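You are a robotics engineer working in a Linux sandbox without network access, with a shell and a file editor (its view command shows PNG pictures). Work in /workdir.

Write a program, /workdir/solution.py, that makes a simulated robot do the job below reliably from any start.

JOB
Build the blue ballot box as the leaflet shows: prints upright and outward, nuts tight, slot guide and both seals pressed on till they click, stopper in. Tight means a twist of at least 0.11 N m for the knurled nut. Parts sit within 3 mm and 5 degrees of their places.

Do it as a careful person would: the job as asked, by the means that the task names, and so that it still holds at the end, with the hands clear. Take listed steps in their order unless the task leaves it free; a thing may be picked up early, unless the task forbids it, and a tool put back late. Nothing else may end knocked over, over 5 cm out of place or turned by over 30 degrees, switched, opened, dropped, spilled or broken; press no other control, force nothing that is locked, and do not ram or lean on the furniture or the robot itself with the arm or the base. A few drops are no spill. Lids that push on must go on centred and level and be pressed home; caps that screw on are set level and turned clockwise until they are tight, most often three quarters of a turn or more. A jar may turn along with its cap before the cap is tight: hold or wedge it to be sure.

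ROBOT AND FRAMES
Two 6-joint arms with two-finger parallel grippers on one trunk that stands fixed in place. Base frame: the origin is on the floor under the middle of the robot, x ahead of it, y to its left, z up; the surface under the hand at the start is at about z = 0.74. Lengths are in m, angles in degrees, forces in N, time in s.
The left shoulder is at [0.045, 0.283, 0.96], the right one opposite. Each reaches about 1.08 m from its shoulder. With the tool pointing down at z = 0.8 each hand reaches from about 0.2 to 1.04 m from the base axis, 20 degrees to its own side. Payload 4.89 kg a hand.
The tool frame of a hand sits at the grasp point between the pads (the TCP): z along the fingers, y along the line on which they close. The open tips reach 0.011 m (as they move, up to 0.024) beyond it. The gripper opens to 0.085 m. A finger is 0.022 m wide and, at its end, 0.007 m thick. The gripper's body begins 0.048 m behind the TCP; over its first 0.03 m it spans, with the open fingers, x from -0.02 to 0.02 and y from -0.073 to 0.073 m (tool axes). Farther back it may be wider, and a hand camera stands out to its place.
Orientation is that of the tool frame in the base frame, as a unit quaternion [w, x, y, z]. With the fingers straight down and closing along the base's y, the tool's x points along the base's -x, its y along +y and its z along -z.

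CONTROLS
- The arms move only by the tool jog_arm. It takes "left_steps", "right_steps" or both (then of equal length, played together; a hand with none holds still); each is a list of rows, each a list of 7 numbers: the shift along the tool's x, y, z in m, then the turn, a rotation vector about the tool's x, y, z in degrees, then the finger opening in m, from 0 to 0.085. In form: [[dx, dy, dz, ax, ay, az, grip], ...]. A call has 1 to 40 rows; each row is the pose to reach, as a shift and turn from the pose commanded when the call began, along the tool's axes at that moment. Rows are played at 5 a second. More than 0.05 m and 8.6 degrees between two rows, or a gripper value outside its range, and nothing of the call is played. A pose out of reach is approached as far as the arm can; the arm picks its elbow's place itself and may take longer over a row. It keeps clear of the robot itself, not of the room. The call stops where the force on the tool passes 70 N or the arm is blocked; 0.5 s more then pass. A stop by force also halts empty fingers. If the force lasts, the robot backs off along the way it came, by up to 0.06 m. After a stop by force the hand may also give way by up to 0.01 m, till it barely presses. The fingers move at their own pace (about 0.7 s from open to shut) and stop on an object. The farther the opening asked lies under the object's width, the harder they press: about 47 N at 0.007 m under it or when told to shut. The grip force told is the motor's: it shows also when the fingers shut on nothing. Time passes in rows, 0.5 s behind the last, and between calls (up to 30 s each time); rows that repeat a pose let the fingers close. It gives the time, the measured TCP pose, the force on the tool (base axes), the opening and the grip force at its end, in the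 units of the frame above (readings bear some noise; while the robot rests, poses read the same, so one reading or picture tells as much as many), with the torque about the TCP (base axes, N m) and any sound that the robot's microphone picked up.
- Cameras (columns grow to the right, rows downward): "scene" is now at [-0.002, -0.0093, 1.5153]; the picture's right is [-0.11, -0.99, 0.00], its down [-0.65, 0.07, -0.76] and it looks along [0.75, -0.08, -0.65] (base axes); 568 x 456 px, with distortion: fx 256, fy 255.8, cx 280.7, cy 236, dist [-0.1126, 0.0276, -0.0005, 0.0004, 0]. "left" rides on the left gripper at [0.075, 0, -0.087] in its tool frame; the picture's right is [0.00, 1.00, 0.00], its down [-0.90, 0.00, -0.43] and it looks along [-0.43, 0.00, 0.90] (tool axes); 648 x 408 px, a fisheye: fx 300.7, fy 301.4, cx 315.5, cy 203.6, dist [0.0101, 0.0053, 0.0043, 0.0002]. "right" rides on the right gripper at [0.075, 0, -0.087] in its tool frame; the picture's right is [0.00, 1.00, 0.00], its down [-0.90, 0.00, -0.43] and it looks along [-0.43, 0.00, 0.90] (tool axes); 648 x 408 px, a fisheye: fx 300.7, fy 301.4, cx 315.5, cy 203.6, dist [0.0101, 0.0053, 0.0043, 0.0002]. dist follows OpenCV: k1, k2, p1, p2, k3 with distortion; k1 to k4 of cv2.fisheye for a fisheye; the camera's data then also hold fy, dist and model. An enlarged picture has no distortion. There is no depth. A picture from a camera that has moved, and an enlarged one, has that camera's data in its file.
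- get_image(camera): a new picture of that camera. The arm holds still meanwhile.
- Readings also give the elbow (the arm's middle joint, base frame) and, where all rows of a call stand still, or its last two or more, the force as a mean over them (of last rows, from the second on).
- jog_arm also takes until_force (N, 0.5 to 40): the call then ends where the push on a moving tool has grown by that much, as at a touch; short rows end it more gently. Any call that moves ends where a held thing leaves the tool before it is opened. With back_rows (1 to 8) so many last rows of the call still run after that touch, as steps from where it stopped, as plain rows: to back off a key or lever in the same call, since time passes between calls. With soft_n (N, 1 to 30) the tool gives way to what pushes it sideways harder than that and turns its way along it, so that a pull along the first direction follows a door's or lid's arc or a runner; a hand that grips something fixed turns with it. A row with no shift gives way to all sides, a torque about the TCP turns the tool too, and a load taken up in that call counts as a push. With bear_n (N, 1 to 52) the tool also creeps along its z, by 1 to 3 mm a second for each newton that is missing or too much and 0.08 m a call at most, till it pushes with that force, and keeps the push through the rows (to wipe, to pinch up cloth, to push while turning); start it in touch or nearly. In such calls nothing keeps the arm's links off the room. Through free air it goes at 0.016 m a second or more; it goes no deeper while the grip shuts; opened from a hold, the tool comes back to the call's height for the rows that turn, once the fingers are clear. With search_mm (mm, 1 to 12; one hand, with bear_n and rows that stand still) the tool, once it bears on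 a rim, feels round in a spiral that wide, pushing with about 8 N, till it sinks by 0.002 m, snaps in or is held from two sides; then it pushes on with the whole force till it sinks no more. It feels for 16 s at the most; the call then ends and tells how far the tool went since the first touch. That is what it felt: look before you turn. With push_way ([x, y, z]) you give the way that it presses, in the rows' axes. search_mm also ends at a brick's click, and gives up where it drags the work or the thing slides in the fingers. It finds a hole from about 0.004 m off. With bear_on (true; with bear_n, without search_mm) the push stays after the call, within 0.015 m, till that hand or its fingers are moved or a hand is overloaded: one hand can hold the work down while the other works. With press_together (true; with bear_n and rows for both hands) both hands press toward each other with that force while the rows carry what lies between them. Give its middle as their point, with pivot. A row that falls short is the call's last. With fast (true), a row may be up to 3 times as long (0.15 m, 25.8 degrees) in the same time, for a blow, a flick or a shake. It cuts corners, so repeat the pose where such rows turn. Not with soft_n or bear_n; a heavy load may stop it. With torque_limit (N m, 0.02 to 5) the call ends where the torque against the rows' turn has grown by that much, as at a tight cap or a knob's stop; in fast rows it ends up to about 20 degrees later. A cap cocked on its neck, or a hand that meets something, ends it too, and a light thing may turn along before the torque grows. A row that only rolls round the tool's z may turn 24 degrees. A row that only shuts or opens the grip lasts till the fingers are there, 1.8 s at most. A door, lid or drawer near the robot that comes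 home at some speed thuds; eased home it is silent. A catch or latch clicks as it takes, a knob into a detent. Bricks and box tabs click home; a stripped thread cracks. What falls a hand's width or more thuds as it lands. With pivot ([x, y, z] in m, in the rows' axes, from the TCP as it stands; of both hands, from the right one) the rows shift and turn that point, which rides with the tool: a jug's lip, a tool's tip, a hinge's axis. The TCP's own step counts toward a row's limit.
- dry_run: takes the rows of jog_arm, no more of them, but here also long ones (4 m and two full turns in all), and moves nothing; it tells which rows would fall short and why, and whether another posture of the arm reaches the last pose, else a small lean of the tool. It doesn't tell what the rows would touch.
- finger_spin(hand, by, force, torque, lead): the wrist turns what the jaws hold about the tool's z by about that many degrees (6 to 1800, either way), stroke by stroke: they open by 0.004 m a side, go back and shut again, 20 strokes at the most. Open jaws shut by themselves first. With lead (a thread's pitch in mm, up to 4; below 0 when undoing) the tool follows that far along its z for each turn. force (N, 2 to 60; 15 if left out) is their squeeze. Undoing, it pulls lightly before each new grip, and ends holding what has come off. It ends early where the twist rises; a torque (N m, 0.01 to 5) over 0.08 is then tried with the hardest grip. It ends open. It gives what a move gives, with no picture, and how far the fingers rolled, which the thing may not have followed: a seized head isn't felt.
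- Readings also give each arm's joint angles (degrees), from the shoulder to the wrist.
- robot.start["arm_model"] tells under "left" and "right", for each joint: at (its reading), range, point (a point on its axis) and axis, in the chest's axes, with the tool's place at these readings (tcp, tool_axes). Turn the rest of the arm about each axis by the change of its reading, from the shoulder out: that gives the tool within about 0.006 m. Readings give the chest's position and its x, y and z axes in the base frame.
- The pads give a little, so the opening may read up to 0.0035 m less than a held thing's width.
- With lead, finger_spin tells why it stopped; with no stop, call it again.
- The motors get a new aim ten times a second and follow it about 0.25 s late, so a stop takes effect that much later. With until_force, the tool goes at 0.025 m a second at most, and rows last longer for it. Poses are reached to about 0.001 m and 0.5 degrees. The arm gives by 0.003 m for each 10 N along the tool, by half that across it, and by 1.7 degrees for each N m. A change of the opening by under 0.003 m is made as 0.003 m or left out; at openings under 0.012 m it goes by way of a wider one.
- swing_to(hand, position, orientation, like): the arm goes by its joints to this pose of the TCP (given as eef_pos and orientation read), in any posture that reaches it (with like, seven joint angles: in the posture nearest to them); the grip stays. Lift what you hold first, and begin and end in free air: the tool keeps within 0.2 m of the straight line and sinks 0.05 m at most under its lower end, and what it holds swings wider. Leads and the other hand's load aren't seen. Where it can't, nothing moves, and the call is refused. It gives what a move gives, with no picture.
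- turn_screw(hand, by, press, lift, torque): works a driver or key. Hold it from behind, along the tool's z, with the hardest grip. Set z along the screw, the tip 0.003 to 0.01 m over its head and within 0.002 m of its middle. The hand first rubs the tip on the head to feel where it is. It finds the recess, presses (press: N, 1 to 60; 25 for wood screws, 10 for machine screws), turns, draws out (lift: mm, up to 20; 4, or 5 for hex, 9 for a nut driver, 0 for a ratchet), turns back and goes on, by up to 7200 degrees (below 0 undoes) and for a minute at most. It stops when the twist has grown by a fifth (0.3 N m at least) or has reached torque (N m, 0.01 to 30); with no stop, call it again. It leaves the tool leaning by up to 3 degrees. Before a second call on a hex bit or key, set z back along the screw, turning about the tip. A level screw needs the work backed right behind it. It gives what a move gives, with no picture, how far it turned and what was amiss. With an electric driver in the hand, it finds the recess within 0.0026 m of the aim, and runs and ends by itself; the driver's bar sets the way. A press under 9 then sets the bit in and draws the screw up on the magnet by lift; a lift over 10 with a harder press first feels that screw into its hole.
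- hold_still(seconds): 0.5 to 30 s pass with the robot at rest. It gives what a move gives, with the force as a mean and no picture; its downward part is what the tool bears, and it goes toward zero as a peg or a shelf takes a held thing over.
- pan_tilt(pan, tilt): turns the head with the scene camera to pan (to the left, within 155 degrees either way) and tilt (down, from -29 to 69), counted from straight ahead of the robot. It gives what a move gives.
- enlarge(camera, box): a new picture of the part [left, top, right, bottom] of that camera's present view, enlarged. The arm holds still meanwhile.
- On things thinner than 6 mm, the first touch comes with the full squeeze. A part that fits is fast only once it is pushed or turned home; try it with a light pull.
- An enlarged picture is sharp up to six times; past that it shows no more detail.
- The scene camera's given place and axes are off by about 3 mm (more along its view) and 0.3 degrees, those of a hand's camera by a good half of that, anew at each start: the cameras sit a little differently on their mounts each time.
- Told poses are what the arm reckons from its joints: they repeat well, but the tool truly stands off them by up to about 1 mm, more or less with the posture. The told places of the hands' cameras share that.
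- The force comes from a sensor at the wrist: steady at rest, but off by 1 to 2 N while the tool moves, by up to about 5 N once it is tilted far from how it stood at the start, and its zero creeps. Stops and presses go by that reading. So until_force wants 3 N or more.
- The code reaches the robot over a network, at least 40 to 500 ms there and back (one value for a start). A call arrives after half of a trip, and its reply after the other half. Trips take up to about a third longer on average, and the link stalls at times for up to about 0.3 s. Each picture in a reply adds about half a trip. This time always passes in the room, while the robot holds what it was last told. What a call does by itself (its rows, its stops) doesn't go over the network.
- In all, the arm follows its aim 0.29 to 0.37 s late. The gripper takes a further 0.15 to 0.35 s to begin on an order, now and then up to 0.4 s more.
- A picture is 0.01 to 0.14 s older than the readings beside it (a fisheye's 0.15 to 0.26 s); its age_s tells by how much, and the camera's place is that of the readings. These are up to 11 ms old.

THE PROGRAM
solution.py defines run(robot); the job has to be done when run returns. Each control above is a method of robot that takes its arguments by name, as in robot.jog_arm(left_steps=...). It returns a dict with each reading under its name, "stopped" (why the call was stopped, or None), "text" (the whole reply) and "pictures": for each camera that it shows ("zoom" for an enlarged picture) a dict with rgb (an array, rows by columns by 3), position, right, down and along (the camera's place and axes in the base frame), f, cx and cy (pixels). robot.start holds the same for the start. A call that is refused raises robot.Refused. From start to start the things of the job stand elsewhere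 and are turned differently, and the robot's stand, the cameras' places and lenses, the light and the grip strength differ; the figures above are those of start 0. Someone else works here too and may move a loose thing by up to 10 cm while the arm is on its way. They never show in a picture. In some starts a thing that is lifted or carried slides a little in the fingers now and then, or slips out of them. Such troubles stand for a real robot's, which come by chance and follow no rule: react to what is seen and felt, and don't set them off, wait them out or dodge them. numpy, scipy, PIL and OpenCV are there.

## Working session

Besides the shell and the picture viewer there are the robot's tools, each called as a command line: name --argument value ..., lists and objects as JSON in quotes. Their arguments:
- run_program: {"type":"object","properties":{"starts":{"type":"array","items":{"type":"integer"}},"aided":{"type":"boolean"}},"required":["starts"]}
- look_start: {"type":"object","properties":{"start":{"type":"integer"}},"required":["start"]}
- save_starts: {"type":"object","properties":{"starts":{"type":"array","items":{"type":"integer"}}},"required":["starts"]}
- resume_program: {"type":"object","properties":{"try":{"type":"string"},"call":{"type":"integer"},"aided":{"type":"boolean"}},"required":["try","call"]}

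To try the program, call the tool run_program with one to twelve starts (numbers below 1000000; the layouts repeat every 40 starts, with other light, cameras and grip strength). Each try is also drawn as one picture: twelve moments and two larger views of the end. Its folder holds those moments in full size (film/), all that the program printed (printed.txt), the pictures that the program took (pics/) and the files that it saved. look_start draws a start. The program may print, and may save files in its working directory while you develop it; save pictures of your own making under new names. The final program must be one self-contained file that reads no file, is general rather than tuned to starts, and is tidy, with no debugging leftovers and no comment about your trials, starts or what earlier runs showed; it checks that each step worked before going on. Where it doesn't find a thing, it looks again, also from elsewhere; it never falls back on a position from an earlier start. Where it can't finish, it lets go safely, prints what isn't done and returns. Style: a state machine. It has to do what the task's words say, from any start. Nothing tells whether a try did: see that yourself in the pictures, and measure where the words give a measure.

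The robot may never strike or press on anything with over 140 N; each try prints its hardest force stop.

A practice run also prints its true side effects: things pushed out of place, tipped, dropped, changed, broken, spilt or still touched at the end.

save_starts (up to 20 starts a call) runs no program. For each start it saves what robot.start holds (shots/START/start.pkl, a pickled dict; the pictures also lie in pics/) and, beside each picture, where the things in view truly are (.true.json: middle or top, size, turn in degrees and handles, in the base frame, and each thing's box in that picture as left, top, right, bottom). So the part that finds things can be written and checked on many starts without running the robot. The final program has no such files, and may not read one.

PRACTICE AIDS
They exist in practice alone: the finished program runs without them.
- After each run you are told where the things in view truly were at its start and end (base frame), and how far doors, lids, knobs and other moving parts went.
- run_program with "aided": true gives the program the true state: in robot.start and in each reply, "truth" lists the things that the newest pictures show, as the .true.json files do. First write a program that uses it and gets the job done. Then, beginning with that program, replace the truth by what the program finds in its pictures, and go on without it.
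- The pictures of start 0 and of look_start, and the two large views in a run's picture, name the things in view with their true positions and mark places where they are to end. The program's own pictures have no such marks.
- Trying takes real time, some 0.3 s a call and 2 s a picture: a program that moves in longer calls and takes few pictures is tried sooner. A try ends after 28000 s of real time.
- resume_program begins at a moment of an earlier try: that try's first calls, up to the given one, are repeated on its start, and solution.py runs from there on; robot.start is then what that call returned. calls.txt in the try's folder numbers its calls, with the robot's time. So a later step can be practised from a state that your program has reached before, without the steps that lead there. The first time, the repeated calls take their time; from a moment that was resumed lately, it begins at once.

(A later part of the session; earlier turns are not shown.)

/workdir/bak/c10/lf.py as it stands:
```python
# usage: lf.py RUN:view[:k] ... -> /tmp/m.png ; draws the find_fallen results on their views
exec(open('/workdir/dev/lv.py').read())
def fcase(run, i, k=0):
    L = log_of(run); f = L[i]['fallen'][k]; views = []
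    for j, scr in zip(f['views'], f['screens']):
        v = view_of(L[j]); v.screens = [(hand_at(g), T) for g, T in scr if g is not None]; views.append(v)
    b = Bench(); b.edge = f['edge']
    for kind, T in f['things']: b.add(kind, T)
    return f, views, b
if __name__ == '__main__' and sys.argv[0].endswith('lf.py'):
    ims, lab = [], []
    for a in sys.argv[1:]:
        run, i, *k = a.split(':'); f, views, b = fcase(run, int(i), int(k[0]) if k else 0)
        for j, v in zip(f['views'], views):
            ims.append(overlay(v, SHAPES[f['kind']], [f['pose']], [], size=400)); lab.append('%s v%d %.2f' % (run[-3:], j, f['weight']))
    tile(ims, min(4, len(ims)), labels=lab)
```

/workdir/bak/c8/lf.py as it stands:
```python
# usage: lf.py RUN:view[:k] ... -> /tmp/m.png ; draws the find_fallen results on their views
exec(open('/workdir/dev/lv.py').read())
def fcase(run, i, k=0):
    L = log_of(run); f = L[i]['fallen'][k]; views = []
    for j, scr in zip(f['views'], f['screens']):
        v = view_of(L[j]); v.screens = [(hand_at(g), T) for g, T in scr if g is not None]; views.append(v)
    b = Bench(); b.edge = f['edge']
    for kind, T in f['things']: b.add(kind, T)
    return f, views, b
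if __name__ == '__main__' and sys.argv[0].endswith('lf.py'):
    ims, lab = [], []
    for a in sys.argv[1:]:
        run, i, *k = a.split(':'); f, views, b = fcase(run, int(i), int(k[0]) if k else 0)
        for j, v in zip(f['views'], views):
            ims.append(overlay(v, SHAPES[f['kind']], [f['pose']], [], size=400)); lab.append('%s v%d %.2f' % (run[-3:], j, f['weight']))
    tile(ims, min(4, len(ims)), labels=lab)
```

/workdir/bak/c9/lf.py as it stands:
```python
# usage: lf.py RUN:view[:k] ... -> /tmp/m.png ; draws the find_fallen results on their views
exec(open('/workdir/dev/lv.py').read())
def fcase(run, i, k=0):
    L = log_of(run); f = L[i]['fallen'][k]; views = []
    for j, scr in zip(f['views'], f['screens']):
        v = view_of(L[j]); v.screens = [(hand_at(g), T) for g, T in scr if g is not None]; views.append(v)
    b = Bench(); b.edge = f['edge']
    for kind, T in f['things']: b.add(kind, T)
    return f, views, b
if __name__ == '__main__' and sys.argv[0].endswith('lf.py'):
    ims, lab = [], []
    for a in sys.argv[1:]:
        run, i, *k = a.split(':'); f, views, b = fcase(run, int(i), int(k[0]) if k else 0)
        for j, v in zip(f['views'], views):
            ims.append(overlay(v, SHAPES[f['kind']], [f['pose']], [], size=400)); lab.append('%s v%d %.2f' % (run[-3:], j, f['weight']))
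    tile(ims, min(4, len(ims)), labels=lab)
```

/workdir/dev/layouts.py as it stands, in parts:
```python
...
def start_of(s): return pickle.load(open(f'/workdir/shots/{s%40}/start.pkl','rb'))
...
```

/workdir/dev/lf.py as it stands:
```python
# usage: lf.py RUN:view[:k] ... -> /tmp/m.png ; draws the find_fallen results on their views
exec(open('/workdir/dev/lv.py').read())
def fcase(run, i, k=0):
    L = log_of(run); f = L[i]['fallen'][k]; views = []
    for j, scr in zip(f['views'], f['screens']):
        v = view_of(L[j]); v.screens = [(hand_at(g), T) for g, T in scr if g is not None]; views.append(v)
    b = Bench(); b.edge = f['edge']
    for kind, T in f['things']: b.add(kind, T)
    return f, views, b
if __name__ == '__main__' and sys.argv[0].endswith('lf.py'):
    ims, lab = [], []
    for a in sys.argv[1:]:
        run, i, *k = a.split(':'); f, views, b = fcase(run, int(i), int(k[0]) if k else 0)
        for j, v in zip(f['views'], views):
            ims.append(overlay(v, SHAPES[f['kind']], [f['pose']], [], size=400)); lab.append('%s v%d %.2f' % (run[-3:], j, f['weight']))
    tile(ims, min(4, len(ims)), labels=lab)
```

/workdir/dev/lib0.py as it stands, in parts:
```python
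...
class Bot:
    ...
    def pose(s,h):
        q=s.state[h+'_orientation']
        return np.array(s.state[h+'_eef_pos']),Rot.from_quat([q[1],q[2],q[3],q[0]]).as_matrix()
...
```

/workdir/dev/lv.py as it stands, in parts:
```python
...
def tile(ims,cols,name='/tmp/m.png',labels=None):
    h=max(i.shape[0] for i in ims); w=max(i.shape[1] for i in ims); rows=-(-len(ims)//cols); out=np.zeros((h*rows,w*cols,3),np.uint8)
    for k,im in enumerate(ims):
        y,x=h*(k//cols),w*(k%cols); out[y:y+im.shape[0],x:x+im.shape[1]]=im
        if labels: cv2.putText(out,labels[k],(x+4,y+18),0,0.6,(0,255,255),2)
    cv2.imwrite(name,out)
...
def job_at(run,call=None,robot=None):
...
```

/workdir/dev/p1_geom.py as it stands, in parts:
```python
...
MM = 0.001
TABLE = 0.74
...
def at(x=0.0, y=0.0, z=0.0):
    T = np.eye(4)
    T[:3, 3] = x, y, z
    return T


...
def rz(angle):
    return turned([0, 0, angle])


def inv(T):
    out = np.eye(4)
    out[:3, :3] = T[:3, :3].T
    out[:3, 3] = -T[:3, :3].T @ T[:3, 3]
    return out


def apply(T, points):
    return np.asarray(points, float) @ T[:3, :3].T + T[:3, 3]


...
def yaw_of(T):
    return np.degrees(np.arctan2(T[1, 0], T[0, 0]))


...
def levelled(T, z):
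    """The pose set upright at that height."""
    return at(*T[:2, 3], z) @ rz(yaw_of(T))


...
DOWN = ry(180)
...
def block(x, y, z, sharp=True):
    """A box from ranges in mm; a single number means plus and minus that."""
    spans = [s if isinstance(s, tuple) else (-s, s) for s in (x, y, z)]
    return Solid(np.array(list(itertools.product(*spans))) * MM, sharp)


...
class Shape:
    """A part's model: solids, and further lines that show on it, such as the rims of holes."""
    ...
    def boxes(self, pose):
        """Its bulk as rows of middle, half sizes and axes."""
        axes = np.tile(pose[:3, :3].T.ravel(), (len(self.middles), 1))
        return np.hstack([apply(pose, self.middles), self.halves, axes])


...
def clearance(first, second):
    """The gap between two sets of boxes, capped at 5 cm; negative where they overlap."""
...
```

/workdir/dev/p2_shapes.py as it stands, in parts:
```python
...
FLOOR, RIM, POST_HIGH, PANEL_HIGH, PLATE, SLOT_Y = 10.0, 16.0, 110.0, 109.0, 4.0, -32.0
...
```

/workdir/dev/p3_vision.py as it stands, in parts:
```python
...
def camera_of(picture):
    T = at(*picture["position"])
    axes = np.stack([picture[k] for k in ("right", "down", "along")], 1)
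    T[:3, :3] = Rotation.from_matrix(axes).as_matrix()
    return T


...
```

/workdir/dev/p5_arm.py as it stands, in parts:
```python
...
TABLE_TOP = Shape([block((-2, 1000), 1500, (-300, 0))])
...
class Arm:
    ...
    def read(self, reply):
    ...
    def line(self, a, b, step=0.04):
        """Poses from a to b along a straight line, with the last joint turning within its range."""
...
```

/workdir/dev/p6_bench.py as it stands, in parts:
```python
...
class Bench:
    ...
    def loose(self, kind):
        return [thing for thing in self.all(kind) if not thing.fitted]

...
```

View /tmp/m.png

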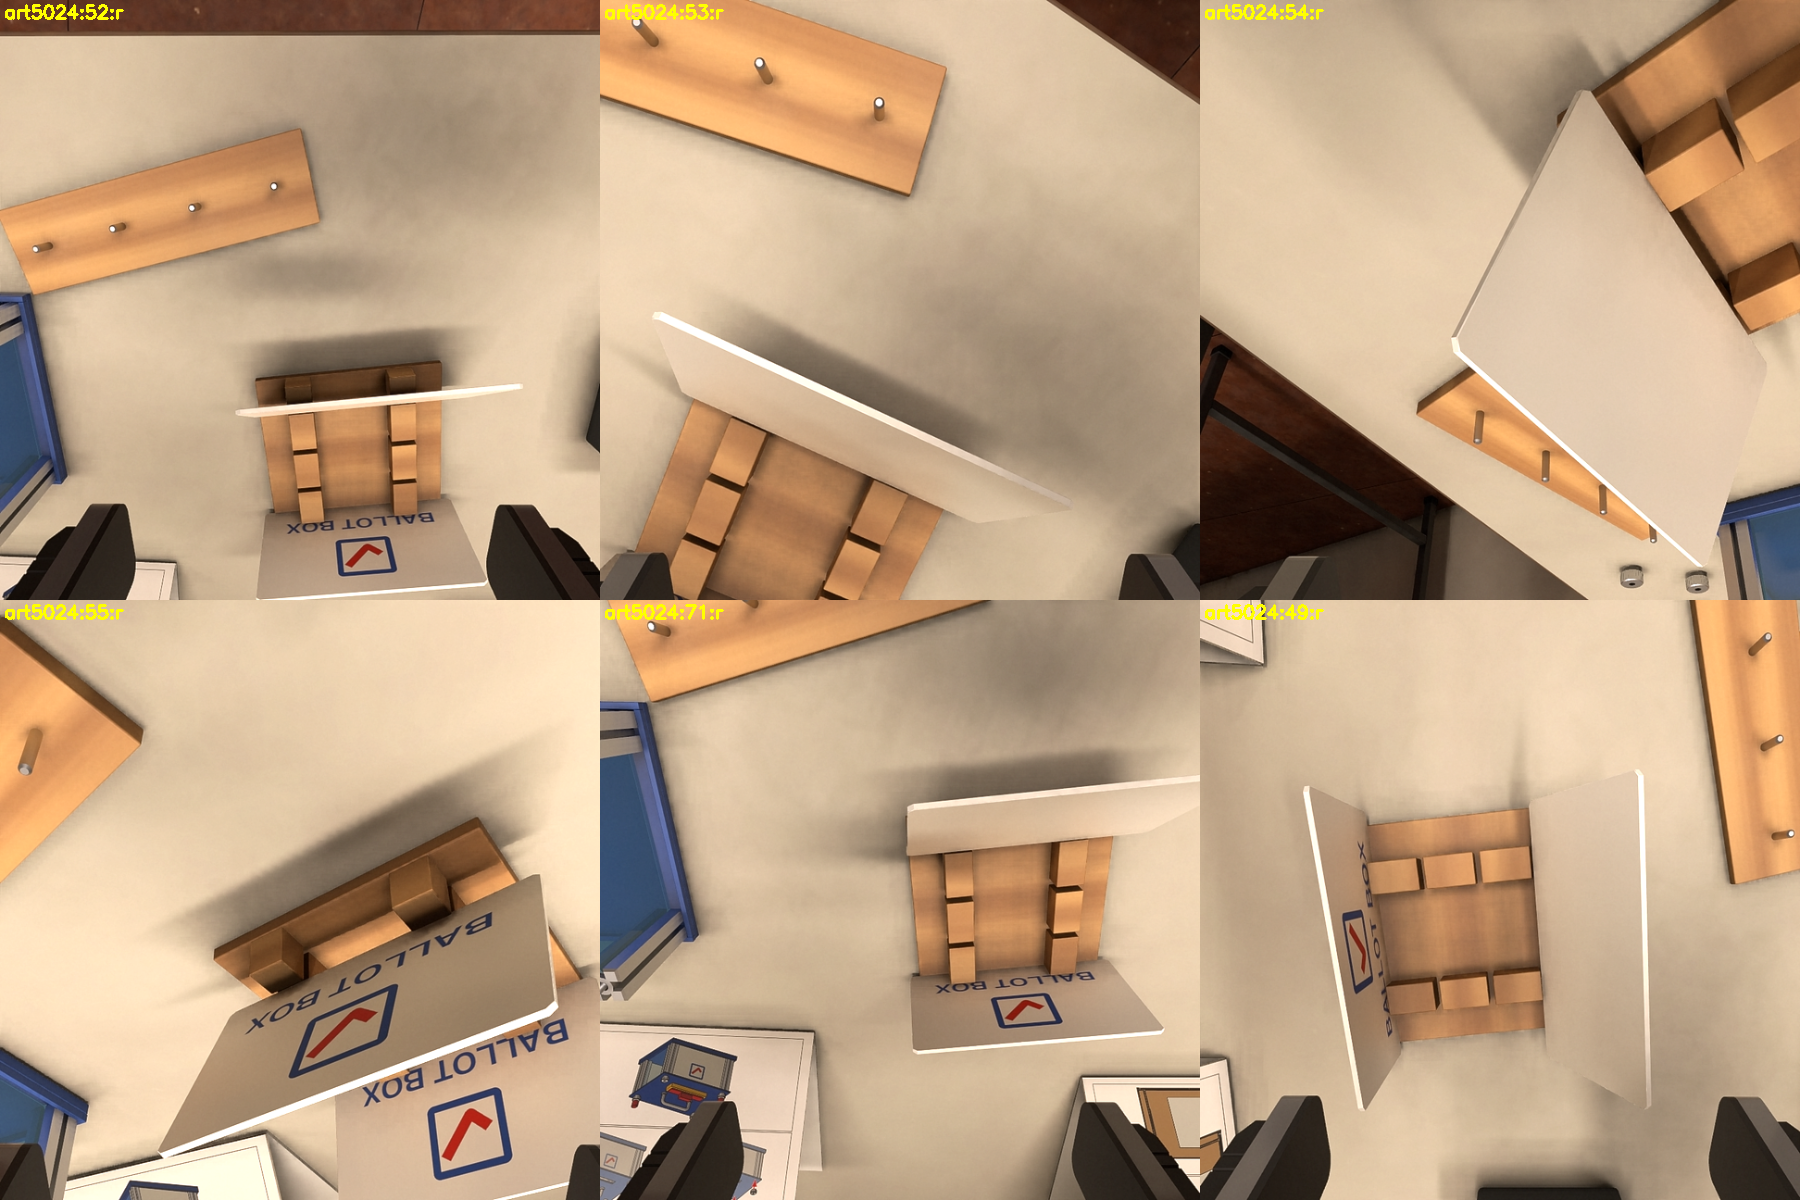

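```bash
cd /workdir && sed -n 95,245p dev/p4_find.py; grep -n "RACK\|HOLDER\|PEGS\|PANEL" dev/p2_shapes.py; awk '/^201 /{f=1} f' runs/044_start5018/texts.txt | head -32 | cut -c1-300
```

```text
def stopper_guesses(T):
    """It may stand on the table or in its stand, or lie on either side."""
    standing = [(T @ at(z=z * MM), RESTING * [1, 1, 1.5, 6, 10, 1]) for z in (1, 7)]
    lying = [(T @ at(z=9 * MM) @ rx(s * 90) @ at(z=-14 * MM), RESTING * [1, 0.4, 5, 20, 10, 0.1]) for s in (-1, 1)]
    return standing + lying


def candidates(kind, views, screens):
    """For each place where such a thing may be, the poses and spreads worth fitting."""
    if kind in ("base", "top"):
        return [[(T @ rz(turn), RESTING) for turn in (0, 180)[:1 + (kind == "top")]]
                for T in patches(views, "blue", 8 * MM, (190, 250), (140, 195))]
    if kind == "guide":
        return [[(T, RESTING)] for T in patches(views, "yellow", 16 * MM, (90, 130), (15, 45))]
    if kind == "stopper":
        return [stopper_guesses(T) for T in patches(views, "red", 16 * MM, (75, 125), (8, 45))]
    if kind == "seal":
        return [[(T, RESTING)] for T in patches(views, "red", 12 * MM, (10, 30), (9, 24))]
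    if kind == "stand":
        return [[(T, RESTING * [2, 2, 1, 1, 1, 2])] for T in patches(views, "wood", 10 * MM, (95, 140), (22, 58))]
    if kind == "nut":
        return [[(T, RESTING * [0.5, 0.5, 1, 1, 1, 0.01])] for T in bores(views, 14 * MM, screens)]
    if kind == "post":
        return [[(T @ at(z=10 * MM), RESTING * [0.5, 0.5, 1, 2, 2, 15])] for T in bores(views, 120 * MM, screens)]
    wide = RESTING * [8, 8, 1, 1, 1, 5]
    by_foot = [[(T @ rz(turn) @ at(y=y * MM), wide) for turn in range(0, 360, 90) for y in (0, 40)]
               for T in patches(views, "wood", 8 * MM, (135, 215), (60, 215))]
    by_windows = [[(T @ rz(turn) @ at(y=36 * MM), wide) for turn in (0, 180)]
                  for view in views for T in patches([view], "teal", 70 * MM, (90, 170), (25, 140))]
    return by_foot + by_windows


FULL_RACK = Shape(RACK.solids + [SHAPES[kind].moved(slot).solids[0] for slot, kind in zip(RACK_SLOTS, RACK_PANELS)])


def find(kind, views, screens, edge):
    """The poses of all such things in the views, each with the share of its edges seen, the best first."""
    shape = FULL_RACK if kind == "rack" else SHAPES[kind]
    places = [guesses for guesses in candidates(kind, views, screens) if guesses[0][0][0, 3] > edge + 6 * MM]
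    tint = "red" if kind == "stopper" else None
    fits = sorted((best_fit(views, shape, guesses, screens, tint) for guesses in places), key=lambda fit: -fit[1])
    return [fit for k, fit in enumerate(fits) if all(apart(fit[0], other[0]) > 12 * MM for other in fits[:k])]


# ---------------------------------------------------------------- finding what has fallen

ROUND = ("nut", "seal")
PANELS = ("window", "printed")
LOOKS = {**SHAPES, "nut": KNURLED}
TINT_OF = {"seal": "red", "stopper": "red", "guide": "yellow"}
FACES = {"window": ("teal", 0.45), "printed": ("pale", 0.7)}
LEANING = [rx(90), rx(70), rx(45), rx(15), rx(90) @ rz(90) @ rx(-20)]
ATTITUDES = {"post": [ry(0), ry(90), ry(82)], "nut": [ry(0), ry(59), ry(90), ry(180)], "seal": [ry(0), ry(90), ry(180)],
             "guide": [rx(0), rx(47), rx(90), rx(180), ry(90)], "stopper": [rx(0), rx(61), rx(102), rx(180)],
             "top": [rx(0), rx(20), rx(45)], "window": LEANING, "printed": LEANING}


def resting(shape, attitude):
    """The pose in which the shape rests in that attitude, with its middle over the origin."""
    return at(*-apply(attitude, shape.middle)[:2], -apply(attitude, shape.points)[:, 2].min()) @ attitude


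def spread_of(kind, pose, shift, rise, turn, tilt):
    """A spread along and about a thing's axes, from those in the level and out of it (mm and degrees)."""
    steep = np.abs(pose[2, :3])
    flat = np.sqrt(np.maximum(0, 1 - steep ** 2))
    turns = np.hypot(steep * turn, flat * tilt) * [1, 1, 0.001 if kind in ROUND else 1]
    return np.concatenate([np.hypot(flat * shift, steep * rise) * MM, turns])


def sweep(views, kind, ground, count):
    """The likeliest poses of such a thing, in each attitude at each of the best few places, and their pitch in pixels."""
    shape, view = LOOKS[kind], views[0]
    size = norm(shape.high - shape.low)
    pitch = np.clip(size / 25, 2 * MM, 7 * MM)
    middle = view.on_level(view.size / 2, TABLE)
    line = np.arange(-0.22, 0.22, pitch)
    places = ground(kind, middle[:2] + np.stack(np.meshgrid(line, line), -1).reshape(-1, 2))
    pixel = view.pixel(middle)
    window = (int(size / pixel),) * 2
    bends = cv2.blur(norm(view.edge_field(1)), window) - norm(cv2.blur(view.edge_field(1), window))
    places = places[np.all([each.inside(each.project(places)) for each in views], 0)]
    places = places[bends[tuple(np.int32(view.project(places))[:, ::-1].T)] > 0.7 * pixel / size]
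    if not len(places):
        return [], pitch / pixel
    shifts = np.zeros((len(places) + 1, 4, 4))
    shifts[:, :3, 3] = places = np.insert(places, (len(places) + 1) // 2, places.mean(0), 0)
    tables = []
    for attitude in ATTITUDES[kind]:
        plumb = abs(attitude[2, 2]) > 0.99
        period = 1 if plumb and kind in ROUND else 180 if plumb else 360
        poses = [rz(yaw) @ resting(shape, attitude) for yaw in np.arange(0, period, np.degrees(2 * pitch / size))]
        scores = [sum(rank(each, shape, T + shifts, (), pitch / pixel / 2, 70) for each in views) for T in poses]
        tables.append((poses, np.array(scores)))
    best, guesses = np.max([scores.max(0) for _, scores in tables], 0), []
    while len(guesses) < count * len(tables) and best.max() > 0:
        near = norm(places - places[best.argmax()]) < max(0.012, size / 5)
        for poses, scores in tables:
            turn, place = np.unravel_index(np.where(near, scores, -9).argmax(), scores.shape)
            guesses.append(at(*places[place]) @ poses[turn])
        best[near] = 0
    return guesses, pitch / pixel


def evidence(view, kind, pose):
    """How well the edges bear out such a thing there, weighed by the share of the edges near by that it accounts for.

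    A lying post counts for less, since any straight edge looks a little like one; a panel's face has to have its tint.
    """
    shape, pixel = LOOKS[kind], view.pixel(pose[:3, 3])
    length = 5 * len(outline(view, shape, pose, ())[0]) * pixel / norm(shape.high - shape.low)
    away = cv2.distanceTransform(1 - view.silhouette(shape.solids, pose), cv2.DIST_L2, 3)
    edges = norm(view.edge_field(1)) ** 2
    own = edges[away < 2 + MM / pixel].sum() / (edges[away < 8 * MM / pixel].sum() + 1)
    weight = 1 / 3 if kind == "post" and abs(pose[2, 2]) < 0.9 else 1.0
    if kind in FACES:
        (tint, enough), face = FACES[kind], (away == 0) * view.heeded
        weight = min(1.0, (tinted(view, tint)[0] * face).sum() / (face.sum() + 1) / enough) ** 3
    return weight * own ** 2 * length * (rank(view, shape, pose[None], (), 0.35 * MM / pixel)[0] - 0.15)


def in_slot(kind, views, slots, screens):
    """The pose of a panel that stands about as in one of these poses, or None."""
    shape, spread = SHAPES[kind], [4 * MM, 0.8 * MM, 0.5 * MM, 2.0, 0.2, 0.8]
    fits = [locate(views[k:] + views[:k], shape, pose, spread, screens, 1) for pose in slots for k in range(len(views))]
    pose, share = max(fits, key=lambda fit: fit[1], default=(None, 0.0))
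    return pose if share > 0.58 else None


def fallen(kind, views, ground, hints):
    """The pose of such a thing, however it lies, and the evidence for it; hints are poses to try besides."""
    shape = SHAPES[kind]

    def weighed(pose, spread, reach, weight):
        pose, share = refine(views, shape, pose, spread, (), reach)
        return pose, weight * share * np.mean([evidence(view, kind, pose) for view in views])

    def fit(pose, reach):
        loose = spread_of(kind, pose, 5, 5 if len(views) > 1 else 2, 8, 8)
        propped = anneal(views, LOOKS[kind], pose, loose, 0.3 * reach)
        return max(weighed(pose, spread_of(kind, pose, 3, 0.4, 8, 0.15), reach, 1.0),
                   weighed(propped, loose, 0.3 * reach, 0.85), key=lambda fit: fit[1])

    guesses, pitch = sweep(views, kind, ground, 4 if len(views) == 1 else 1)
    guesses += [locate(views, shape, T, spread_of(kind, T, 2, 1.5, 10, 1), (), 2)[0] for T in hints]
    best = max((fit(pose, 1.2 * pitch) for pose in guesses), key=lambda fit: fit[1], default=None)
    if best is None:
        return None, 0.0
    turns = (rz(0), rz(180)) if kind == "top" else (rx(0), rx(180), ry(180))
    twins = [best[0] @ at(*shape.middle) @ turn @ at(*-shape.middle) for turn in turns]
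    return max([best] + [fit(pose, 0.6 * pitch) for pose in twins], key=lambda fit: fit[1])
5:FLOOR, RIM, POST_HIGH, PANEL_HIGH, PLATE, SLOT_Y = 10.0, 16.0, 110.0, 109.0, 4.0, -32.0
8:PEGS = [-84, -28, 28, 84]
23:    rim = [(half - 2.6, 0), (half, 2.6), (half, PANEL_HIGH - 2.6), (half - 2.6, PANEL_HIGH)]
50:HOLDER = Shape([block(110, 30, (0, 10))] + [block((x - 3, x + 3), 3, (10, 42), sharp=False) for x in PEGS])
51:RACK = Shape([block(75, 75, (0, 8)), block((30, 50), 75, (8, 29)), block((-50, -30), 75, (8, 29))])
201 jog_arm {'left_steps': (18, [-0.1338, 0.0624, 0.2047, 68.9113, 58.8096, 44.4043, 0.019])}
clock: 501.4
left_eef_pos: [0.5079, 0.2969, 0.7879]
left_orientation: [0.227, -0.409, 0.769, -0.436]
left_contact_force: [-2.4, -1.4, -4.3]
left_wrist_torque: [-0.14, -0.63, 0.35]
left_finger_gap: 0.0194
left_grasp_force: 0.0
left_joint angles: [-27.7, 56.6, 0.0, 152.6, 246.9, 40.7, 46.2]
left_elbow: [0.3769, 0.5788, 1.1939]
left hand out of reach, approached as far as the arm can: row 16 (row 16: the arm would meet the robot's body; short by 0.005 m and 1.0 degrees)
right_eef_pos: [0.3219, -0.65, 1.0489]
right_orientation: [0.0, -0.002, 1.0, -0.001]
right_contact_force: [0.2, -0.1, -0.3]
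right_wrist_torque: [0.04, 0.06, 0.01]
right_finger_gap: 0.0395
right_grasp_force: 0.0
right_joint angles: [-63.9, -23.0, 0.0, 121.8, 98.9, 90.0, -64.2]
right_elbow: [-0.0071, -0.268, 1.3511]
left joints allow a turn about the tool's z of: [220.0, -120.0]
chest position: [0.0, 0.0, 0.96]
chest axes: [[1.0, 0.0001, 0.0], [-0.0001, 1.0, 0.0], [0.0, 0.0, 1.0]]
head pan, tilt: [-9.9, 37.8]

202 jog_arm {'left_steps': (15, [-0.1334, -0.1414, -0.2748, -54.1985, 28.218, 50.8422, 0.019])}
clock: 505.1
left_eef_pos: [0.4503, 0.501, 1.0488]
left_orientation: [-0.002, -0.002, 1.0, -0.001]
left_contact_force: [-0.2, 0.0, -1.3]
left_mean force: [-0.74, 0.01, -1.03]
left_wrist_torque: [0.0, -0.05, 0.02]
left_finger_gap: 0.0194
```

```bash
cd /workdir && export OMP_NUM_THREADS=1 && python3 dev/lv.py 044_start5027:33:r 044_start5027:34:r 044_start5027:35:r 044_start5018:47:r 044_start5030:36:r 044_start5030:43:r
```

```text
(no output)
```

View /tmp/m.png

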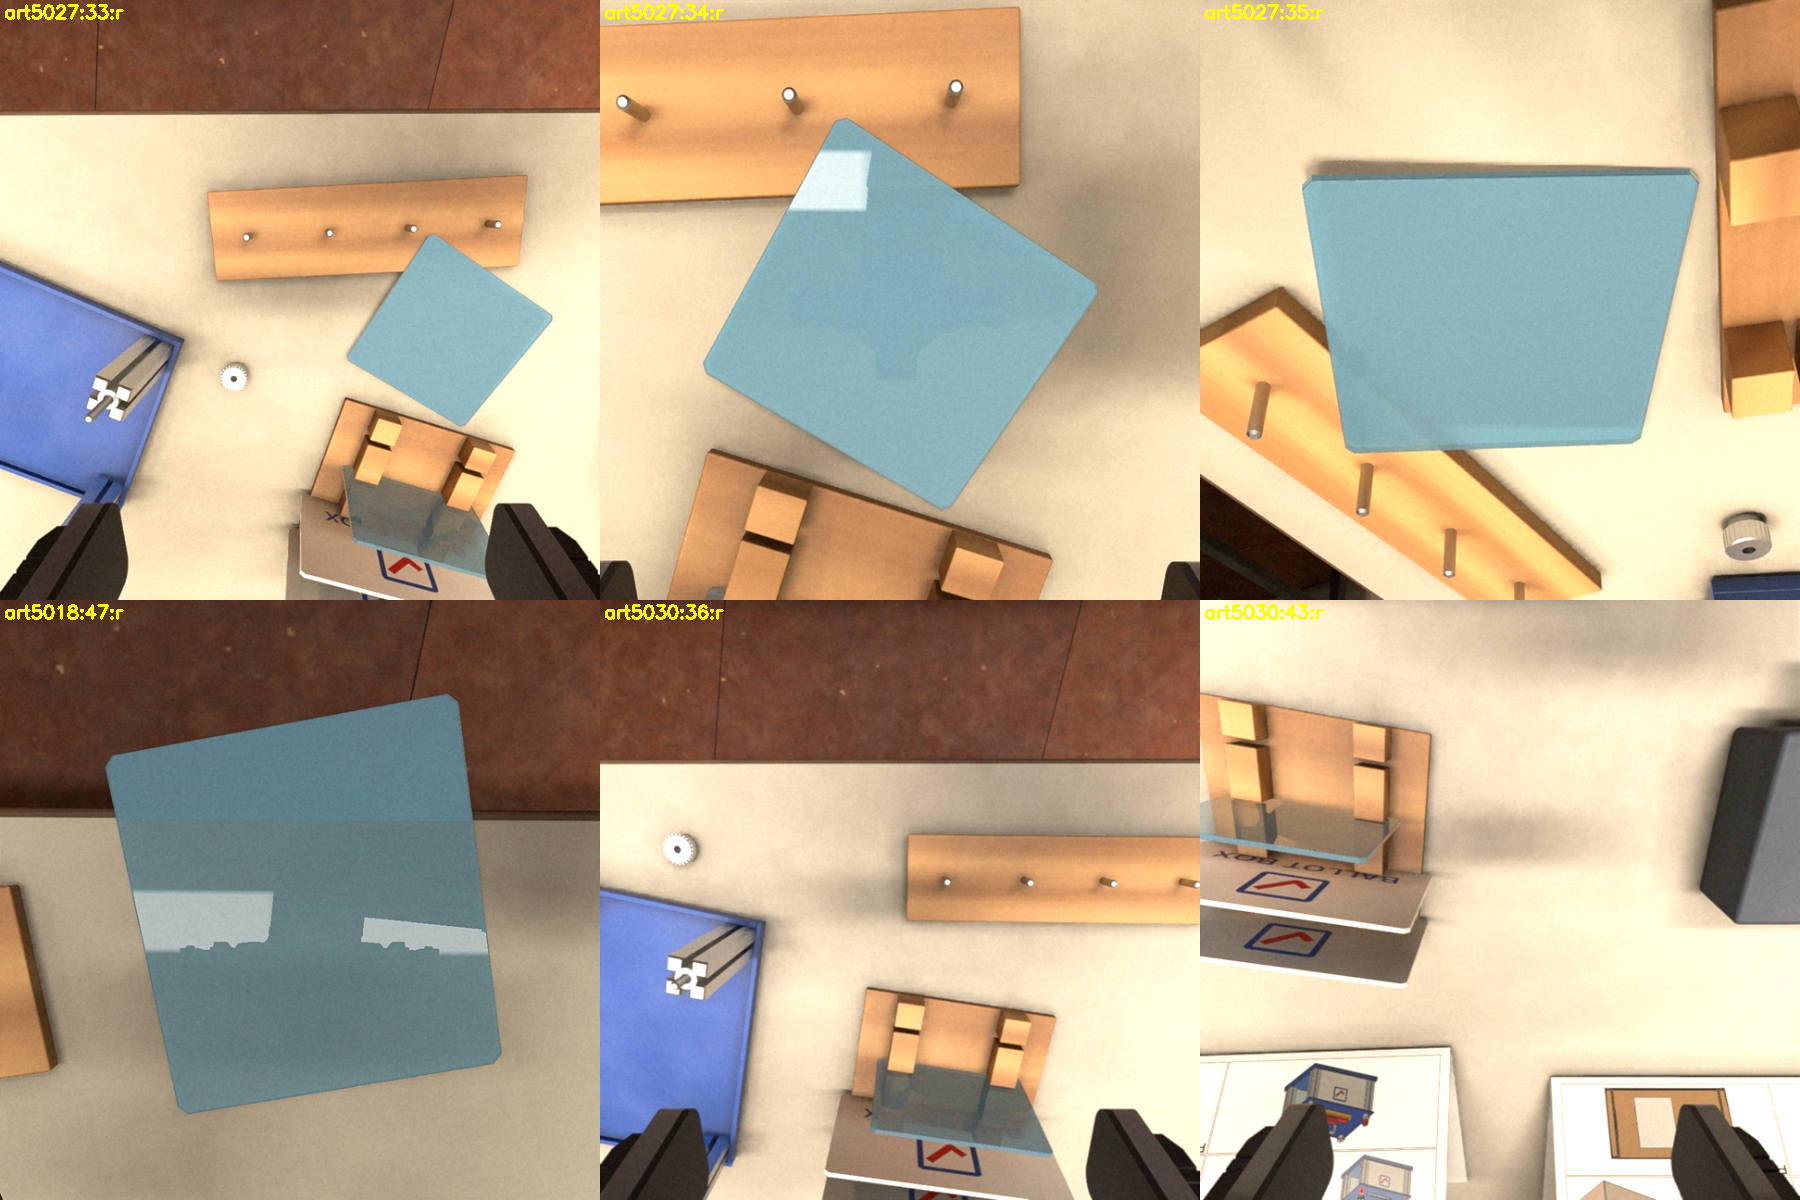

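```bash
cd /workdir && export OMP_NUM_THREADS=1 && cat > /tmp/t2.py <<'EOF'
import sys; sys.argv=['x']; exec(open('/workdir/dev/lf.py').read())
job=job_at('044_start5027',139); B=job.builder; b=job.bench
B.left.table=B.right.table=TABLE_TOP.boxes(at(b.edge,0,TABLE))
B.right.pose=at(0.32,-0.65,1.05)@DOWN
panel=next(p for p in b.loose('window') if not p.carrier)
print(b.edge,b.left_end)
for t in b.things: print(t.kind, np.round(t.pose[:3,3],3), round(yaw_of(t.pose)))
shadow = Shape([block(panel.shape.high[0] / MM, PANEL_HIGH / 2, 200)])
start = levelled(at(*apply(panel.pose, panel.shape.middle)) @ rz(yaw_of(panel.pose)), TABLE)
fx=b.boxes(panel)
for a in (-1,0,1,2,3):
    print('turn',a)
    for i in range(-1,4):
        print(' '.join('%4d'%(1000*clearance(shadow.boxes(at(0.012*i,0.012*j)@start@rz(10*a)),fx)) for j in range(-2,14)))
EOF
python3 /tmp/t2.py; grep -n "def clearance" -A22 dev/p1_geom.py; cat dev/probes.py
```

```text
0.5920000000000001 0.34321092068144543
base [ 0.775 -0.131  0.74 ] 66
top [ 1.013 -0.481  0.74 ] 18
rack [0.887 0.173 0.74 ] -108
post [ 0.797 -0.239  0.75 ] -24
post [ 0.679 -0.186  0.75 ] -24
post [ 0.871 -0.075  0.75 ] -24
post [ 0.752 -0.022  0.75 ] -24
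guide [ 0.644 -0.274  0.74 ] 87
stopper [ 0.746 -0.331  0.74 ] 42
stand [ 0.739 -0.497  0.74 ] 90
seal [ 0.692 -0.26   0.74 ] 90
seal [ 0.679 -0.589  0.74 ] 90
nut [ 0.69  -0.643  0.74 ] 0
nut [ 0.646 -0.367  0.74 ] 0
nut [0.773 0.038 0.74 ] 0
nut [ 0.767 -0.64   0.74 ] -45
window [0.87  0.179 0.748] -108
printed [0.904 0.168 0.748] -108
printed [0.938 0.157 0.748] -108
holder [0.664 0.137 0.74 ] 92
window [0.788 0.173 0.744] -121
turn -1
 -41  -41  -40  -40  -39  -38  -29  -20  -11  -22  -34  -46  -58  -70  -82  -94
 -29  -29  -28  -28  -27  -27  -21  -12  -10  -22  -34  -46  -58  -70  -82  -94
 -20  -17  -16  -16  -15  -15  -13   -4  -10  -22  -34  -46  -58  -70  -82  -94
 -31  -27  -24  -20  -16  -13   -9   -3  -10  -22  -34  -46  -58  -70  -82  -94
 -43  -39  -35  -31  -28  -24  -20  -12  -10  -22  -34  -46  -58  -70  -82  -94
turn 0
 -39  -39  -38  -38  -37  -37  -35  -25  -14  -20  -32  -44  -56  -68  -80  -92
 -27  -27  -26  -26  -25  -25  -24  -18   -8  -20  -32  -44  -56  -68  -80  -92
 -15  -15  -14  -14  -13  -13  -12  -12   -8  -20  -32  -44  -56  -68  -80  -92
 -25  -21  -17  -13  -10   -6   -1    0   -8  -20  -32  -44  -56  -68  -80  -92
 -36  -32  -29  -25  -21  -17  -12   -5   -8  -20  -32  -44  -56  -68  -80  -92
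turn 1
 -35  -34  -34  -33  -33  -32  -32  -30  -19  -16  -28  -40  -52  -64  -76  -88
 -23  -22  -22  -21  -21  -20  -20  -19  -14  -16  -28  -40  -52  -64  -76  -88
 -11  -10  -10   -9   -9   -8   -8   -7   -7  -16  -28  -40  -52  -64  -76  -88
 -16  -12   -9   -5   -1    2    3    4   -4  -16  -28  -40  -52  -64  -76  -88
 -27  -24  -20  -16  -13   -8   -4    0   -4  -16  -28  -40  -52  -64  -76  -88
turn 2
 -28  -28  -27  -27  -26  -26  -25  -25  -24  -13  -22  -34  -46  -58  -70  -82
 -16  -16  -15  -15  -14  -14  -13  -13  -12  -10  -22  -34  -46  -58  -70  -82
  -6   -4   -3   -3   -2   -2   -1   -1    0  -10  -22  -34  -46  -58  -70  -82
 -18  -15  -11   -8   -4    0    2    6    1  -10  -22  -34  -46  -58  -70  -82
 -29  -27  -23  -19  -15  -12   -8   -4   -1  -10  -22  -34  -46  -58  -70  -82
turn 3
 -20  -19  -19  -18  -18  -17  -17  -16  -16  -15  -14  -26  -38  -50  -62  -74
  -8   -7   -7   -6   -6   -5   -5   -4   -4   -3  -14  -26  -38  -50  -62  -74
 -14  -12   -8   -4   -1    2    6    7    7   -2  -14  -26  -38  -50  -62  -74
 -26  -23  -19  -16  -12   -8   -5   -1    2   -2  -14  -26  -38  -50  -62  -74
 -38  -35  -31  -27  -23  -20  -16  -12   -9   -5  -14  -26  -38  -50  -62  -74
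209:def clearance(first, second):
210-    """The gap between two sets of boxes, capped at 5 cm; negative where they overlap."""
211-    if not len(first) or not len(second):
212-        return 0.05
213-    spread = np.abs(first[:, None, :3] - second[None, :, :3]) - extents(first)[:, None] - extents(second)[None]
214-    i, j = np.nonzero(spread.max(2) < 0.05)
215-    if not len(i):
216-        return 0.05
217-    a, b = first[i], second[j]
218-    A, B = a[:, 6:].reshape(-1, 3, 3), b[:, 6:].reshape(-1, 3, 3)
219-    crosses = np.cross(A[:, :, None], B[:, None]).reshape(-1, 9, 3)
220-    crosses = np.where(norm(crosses)[..., None] > 1e-3, unit(crosses), A[:, :1])
221-    axes = np.concatenate([A, B, crosses], 1)
222-    gaps = (np.abs(axes @ (b[:, :3] - a[:, :3])[..., None])
223-            - np.abs(axes @ A.transpose(0, 2, 1)) @ a[:, 3:6, None]
224-            - np.abs(axes @ B.transpose(0, 2, 1)) @ b[:, 3:6, None])
225-    return float(min(0.05, gaps.max(1).min()))
import sys,re,glob,collections
out=collections.defaultdict(list)
for d in sorted(sum([glob.glob(f'/workdir/runs/{r}_start*') for r in sys.argv[1:]],[])):
    n=0;kind=None
    for l in open(d+'/trace.txt'):
        m=re.search(r'take (left|right) (\w+)',l)
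        if m: kind=m[2]; n=0
        if 'settle ->' in l: n+=1
        if 'insert ->' in l: out[kind].append(n); n=0
for k,v in out.items(): print(k,len(v),dict(sorted(collections.Counter(v).items())))
```

```bash
cd /workdir && export OMP_NUM_THREADS=1 && sed -n 1,94p dev/p4_find.py; cat dev/layouts.py | head -40
```

```text
# ---------------------------------------------------------------- finding things

MAP_CORNER, MAP_SIZE = np.array([0.54, -0.85]), (580, 1250)
TINTS = {"blue": ((-2.0, 0.45), (-0.1, 3.0)), "yellow": ((-0.15, -4.0), (0.29, -0.41)),
         "red": ((0.42, -0.35), (3.0, 0.6)), "wood": ((0.1, -0.52), (0.42, -0.12)),
         "teal": ((-0.8, 0.0), (-0.13, 0.42)), "pale": ((-0.1, -0.06), (0.1, 0.25)),
         "table": ((-0.08, -0.08), (0.08, 0.08))}
RESTING = np.array([2 * MM, 2 * MM, 0.4 * MM, 0.15, 0.15, 1.5])
RACK_SLOTS = [at(0, y * MM, 8 * MM) for y in (-54, -18, 18, 54)]
RACK_PANELS = ["window", "window", "printed", "printed"]
SHAPES = {"base": BASE, "post": POST, "window": WINDOW, "printed": PRINTED, "top": TOP, "nut": NUT, "seal": SEAL,
          "guide": GUIDE, "stopper": STOPPER, "holder": HOLDER, "rack": RACK, "stand": STAND}


def from_above(view, image, height):
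    """The image as a map of the level that high over the table, at 1 mm a pixel."""
    middle = view.on_level(view.centre, TABLE + height)
    square = middle + 0.05 * np.array([(i, j, 0) for i, j in SIGNS])
    cells = (square[:, :2] - MAP_CORNER) / MM
    warp = cv2.getPerspectiveTransform(np.float32(view.project(square)), np.float32(cells))
    return cv2.warpPerspective(np.float32(image), warp, MAP_SIZE)


def tinted(view, name):
    """Where the picture has that tint against the table's, and where it is bright enough to tell."""
    logs = np.log(view.smooth + 2)
    ratios, light = logs[..., ::2] - logs[..., 1:2], view.smooth.max(2)
    plain = (norm(ratios - [0.11, -0.18]) < 0.15) & (light > 60)
    if not plain.any():
        return plain, plain
    ratios -= np.median(ratios[plain], 0)
    clear = light > (0.42 if name == "red" else 0.3) * np.median(light[plain])
    return clear & (ratios > TINTS[name][0]).all(2) & (ratios < TINTS[name][1]).all(2), clear


def table_edge(views):
    """How far ahead the table begins."""
    votes = sum(from_above(view, np.dstack([tinted(view, "table")[0], view.rgb[..., 0] >= 0]), 0.0) for view in views)
    plain, seen = votes.sum(0).T
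    return MAP_CORNER[0] + np.argmax(plain > 0.5 * seen + 1) * MM


def patches(views, name, height, lengths, widths):
    """Table poses, x along their length, of the patches that have that tint and size (mm)."""
    votes = sum(from_above(view, np.dstack(tinted(view, name)), height) for view in views)
    mask = cv2.morphologyEx(np.uint8(votes[..., 0] > 0.4 * votes[..., 1] + 0.05), cv2.MORPH_OPEN, np.ones((3, 3)))
    poses = []
    for contour in cv2.findContours(mask, cv2.RETR_EXTERNAL, cv2.CHAIN_APPROX_SIMPLE)[0]:
        middle, size, angle = cv2.minAreaRect(contour)
        if lengths[0] < max(size) < lengths[1] and widths[0] < min(size) < widths[1]:
            poses.append(at(*(MAP_CORNER + np.multiply(middle, MM)), TABLE) @ rz(angle + 90 * (size[1] > size[0])))
    return poses


def bores(views, height, screens):
    """Places of small dark holes with a brighter ring all round, that high over the table and not part of a screen."""
    ring, places = cv2.circle(np.zeros((11, 11), np.uint8), (5, 5), 5, 1), []
    for view in views:
        grey = from_above(view, view.smooth.mean(2), height)
        darkness = (cv2.erode(grey, ring) - cv2.blur(grey, (3, 3))) / (cv2.dilate(grey, ring) + 20)
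        for cell in np.argwhere((darkness > 0.22) & (darkness == cv2.dilate(darkness, np.ones((15, 15))))):
            place = at(*(MAP_CORNER + cell[::-1] * MM), TABLE)
            hole = apply(place, [[0, 0, height], [0, 0, height - 12 * MM]])
            if not hidden(hole, view.eye, screens).any() and all(apart(place, other) > 2 * MM for other in places):
                places.append(place)
    return places


def facing(views, shape, pose, count=2):
    """The views that show most of the shape, the best first."""
    def merit(view):
        uv = view.project(apply(pose, shape.corners))
        return view.inside(uv, 10).mean() - 0.3 * norm(uv.mean(0) - view.centre) / view.size[0]
    ranked = sorted(views, key=merit, reverse=True)[:count]
    return ranked[:1] + [view for view in ranked[1:] if merit(view) > 0.6]


def overlap(view, shape, pose, tint):
    """How well the shape's silhouette agrees with the patch of that tint round it, from 0 to 1."""
    drawn = view.silhouette(shape.solids, pose)
    near = cv2.distanceTransform(1 - drawn, cv2.DIST_L2, 3) < 0.012 / view.pixel(pose[:3, 3])
    patch = tinted(view, tint)[0] & near
    return (patch & drawn).sum() / max(1, (patch | drawn).sum())


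def best_fit(views, shape, guesses, screens=(), tint=None):
    """The best of the fits from these pairs of pose and spread, with its share."""
    def merit(fit):
        return fit[1] + (3 * overlap(facing(views, shape, fit[0])[0], shape, fit[0], tint) if tint else 0)
    return max((locate(facing(views, shape, pose), shape, pose, spread, screens) for pose, spread in guesses), key=merit)


exec(open('/workdir/dev/tools.py').read())
KINDS={'ballot box base':'base','ballot box top plate':'top','corner post':'post','knurled nut':'nut','printed panel':'printed','red seal':'seal','slot guide':'guide','slot stopper':'stopper','window panel':'window'}
def start_of(s): return pickle.load(open(f'/workdir/shots/{s%40}/start.pkl','rb'))
def bench_of(s):
    b=Bench(); b.edge=0.58; T=things(s)
    for t in sorted(T,key=lambda t:t['centre'][0]):
        k=KINDS[t['name']]; P=at(t['centre'][0],t['centre'][1],t['foot_top_z'][0])@rz(t['yaw'])
        if k=='stopper' and t['tilt']>45: P=at(*t['centre'][:2],TABLE+0.009)@rz(t['yaw'])@rx(90)@at(z=-0.014)
        if k=='stopper' and 0.745<t['foot_top_z'][0]: b.add(k,P,b.add('stand',at(z=-0.007)@P))
        else: b.add(k,P)
    pans=b.all('window')+b.all('printed'); c=np.mean([p.pose[:3,3] for p in pans],0)
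    rack=b.add('rack',at(c[0],c[1],TABLE)@rz(yaw_of(pans[0].pose)))
    for p,sl in zip(pans,RACK_SLOTS): p.carrier=rack; p.pose=rack.pose@sl
    f=np.array([p.pose[:3,3] for p in b.all('post')]); w=np.linalg.svd(f-f.mean(0))[2][0]
    h=b.add('holder',at(*f.mean(0)[:2],TABLE)@rz(np.degrees(np.arctan2(w[1],w[0]))))
    for p in b.all('post'): p.carrier=h
    return b
```

```bash
cd /workdir && export OMP_NUM_THREADS=1 && cat > /tmp/t3.py <<'EOF'
import sys,glob; sys.argv=['x']; exec(open('/workdir/dev/lf.py').read())
runs={}
for d in sorted(glob.glob('/workdir/runs/03[456]_*')+glob.glob('/workdir/runs/042_*')): runs[int(d.split('start')[1])%40]=d.split('/')[-1]
print(len(runs))
ims=[];lab=[]
for s in sorted(runs):
    st=start_of(s); p=st['pictures']['scene']; job=job_at(runs[s],40); b=job.bench
    X,Y=np.meshgrid(np.arange(1.1,0.55,-0.002),np.arange(0.65,-0.05,-0.002),indexing='ij')
    P=np.dstack([X,Y,0*X+TABLE]).reshape(-1,3); C=camera_of(p); L=apply(inv(C),P)
    K=np.array([[p['f'],0,p['cx']],[0,p['fy'],p['cy']],[0,0,1]])
    uv=cv2.projectPoints(L,np.zeros(3),np.zeros(3),K,np.array(p['dist'],float))[0].reshape(*X.shape,2).astype(np.float32)
    im=cv2.remap(np.ascontiguousarray(p['rgb'][...,::-1]),uv[...,0],uv[...,1],cv2.INTER_LINEAR)
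    u=int((0.65-b.left_end)/0.002); cv2.line(im,(u,0),(u,999),(0,0,255),1)
    ims.append(cv2.resize(im,None,fx=0.68,fy=0.68,interpolation=cv2.INTER_AREA)); lab.append(str(s))
tile(ims,8,labels=lab)
EOF
python3 /tmp/t3.py
```

```text
40Traceback (most recent call last):
  File "/tmp/t3.py", line 13, in <module>
    u=int((0.65-b.left_end)/0.002); cv2.line(im,(u,0),(u,999),(0,0,255),1)
OverflowError: cannot convert float infinity to integer
```

View /tmp/m.png

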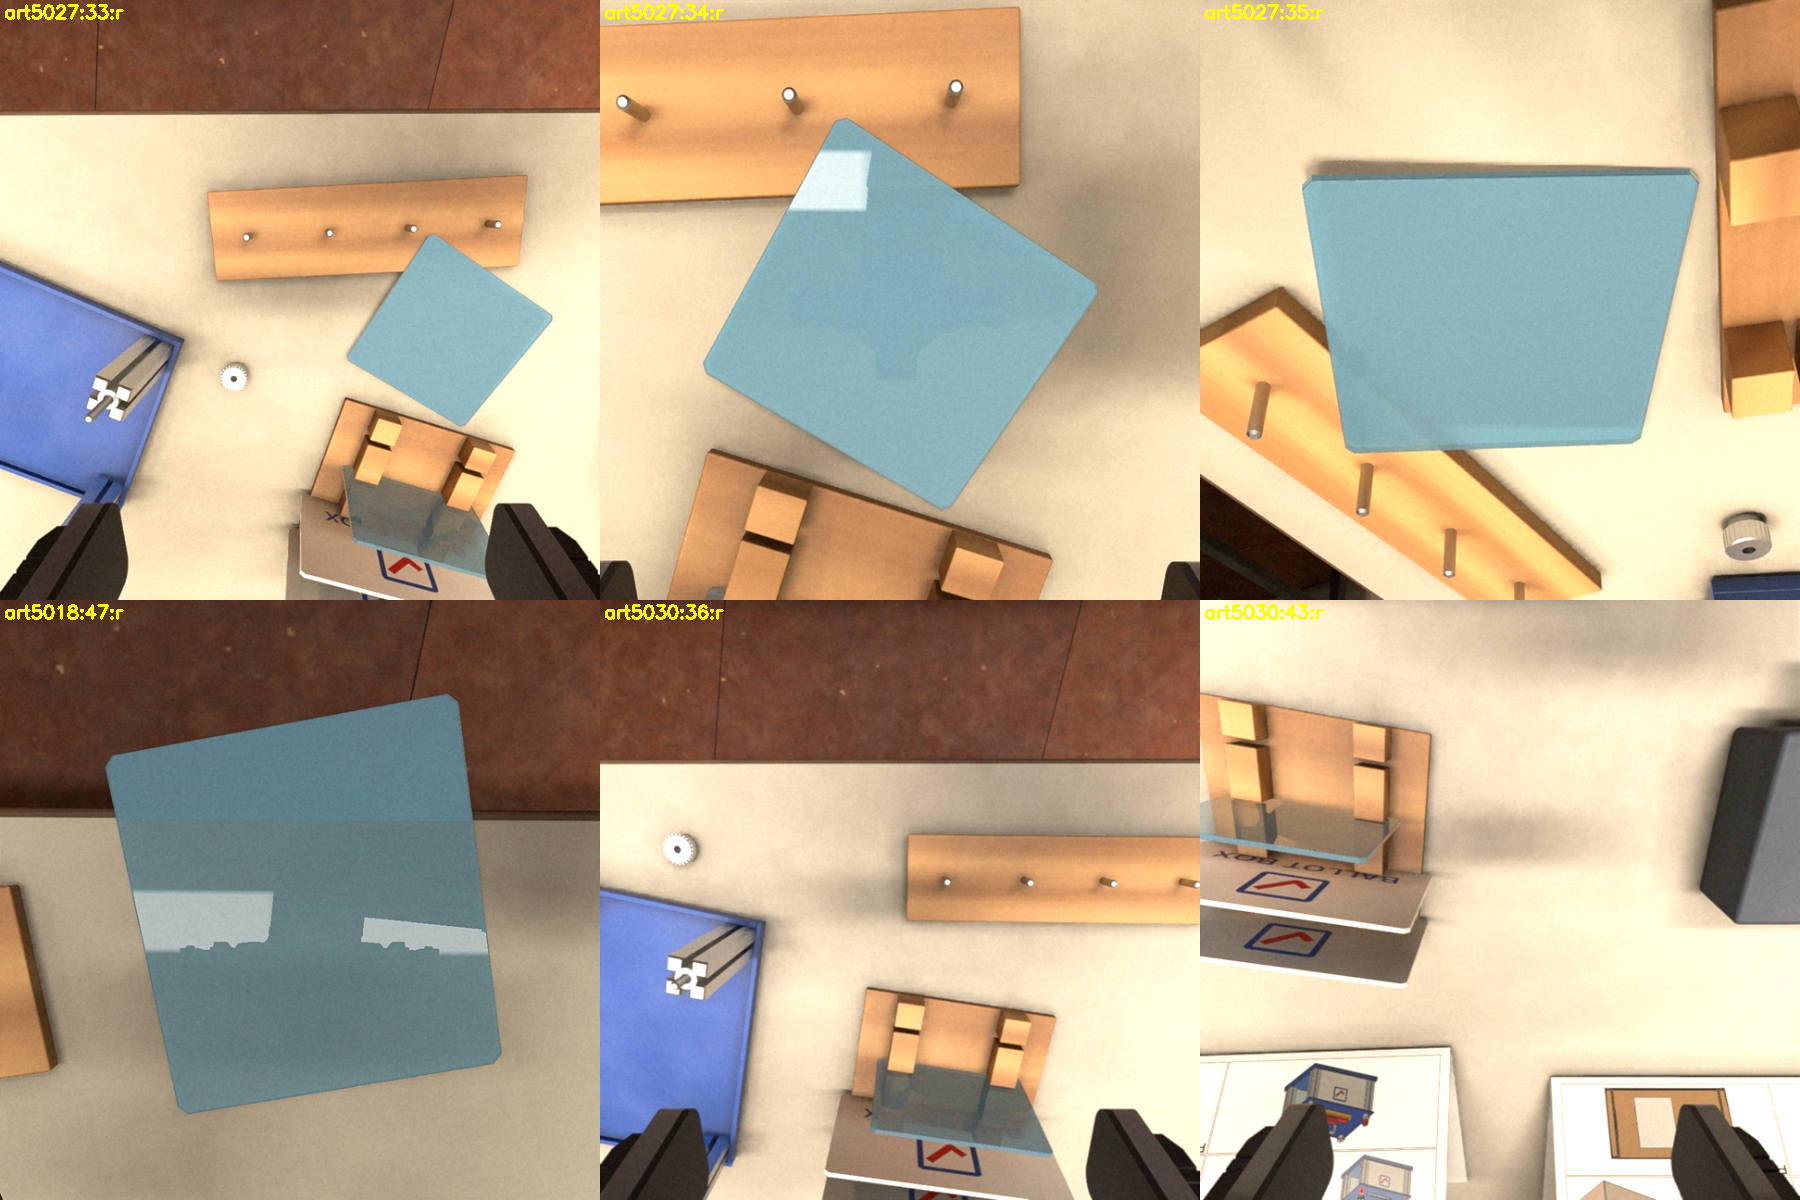

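```bash
cd /workdir && export OMP_NUM_THREADS=1 && sed -i 's/job_at(runs\[s\],40)/job_at(runs[s],100)/; s/b.left_end)/min(9,b.left_end))/' /tmp/t3.py && python3 /tmp/t3.py && echo done
```

```text
40
done
```

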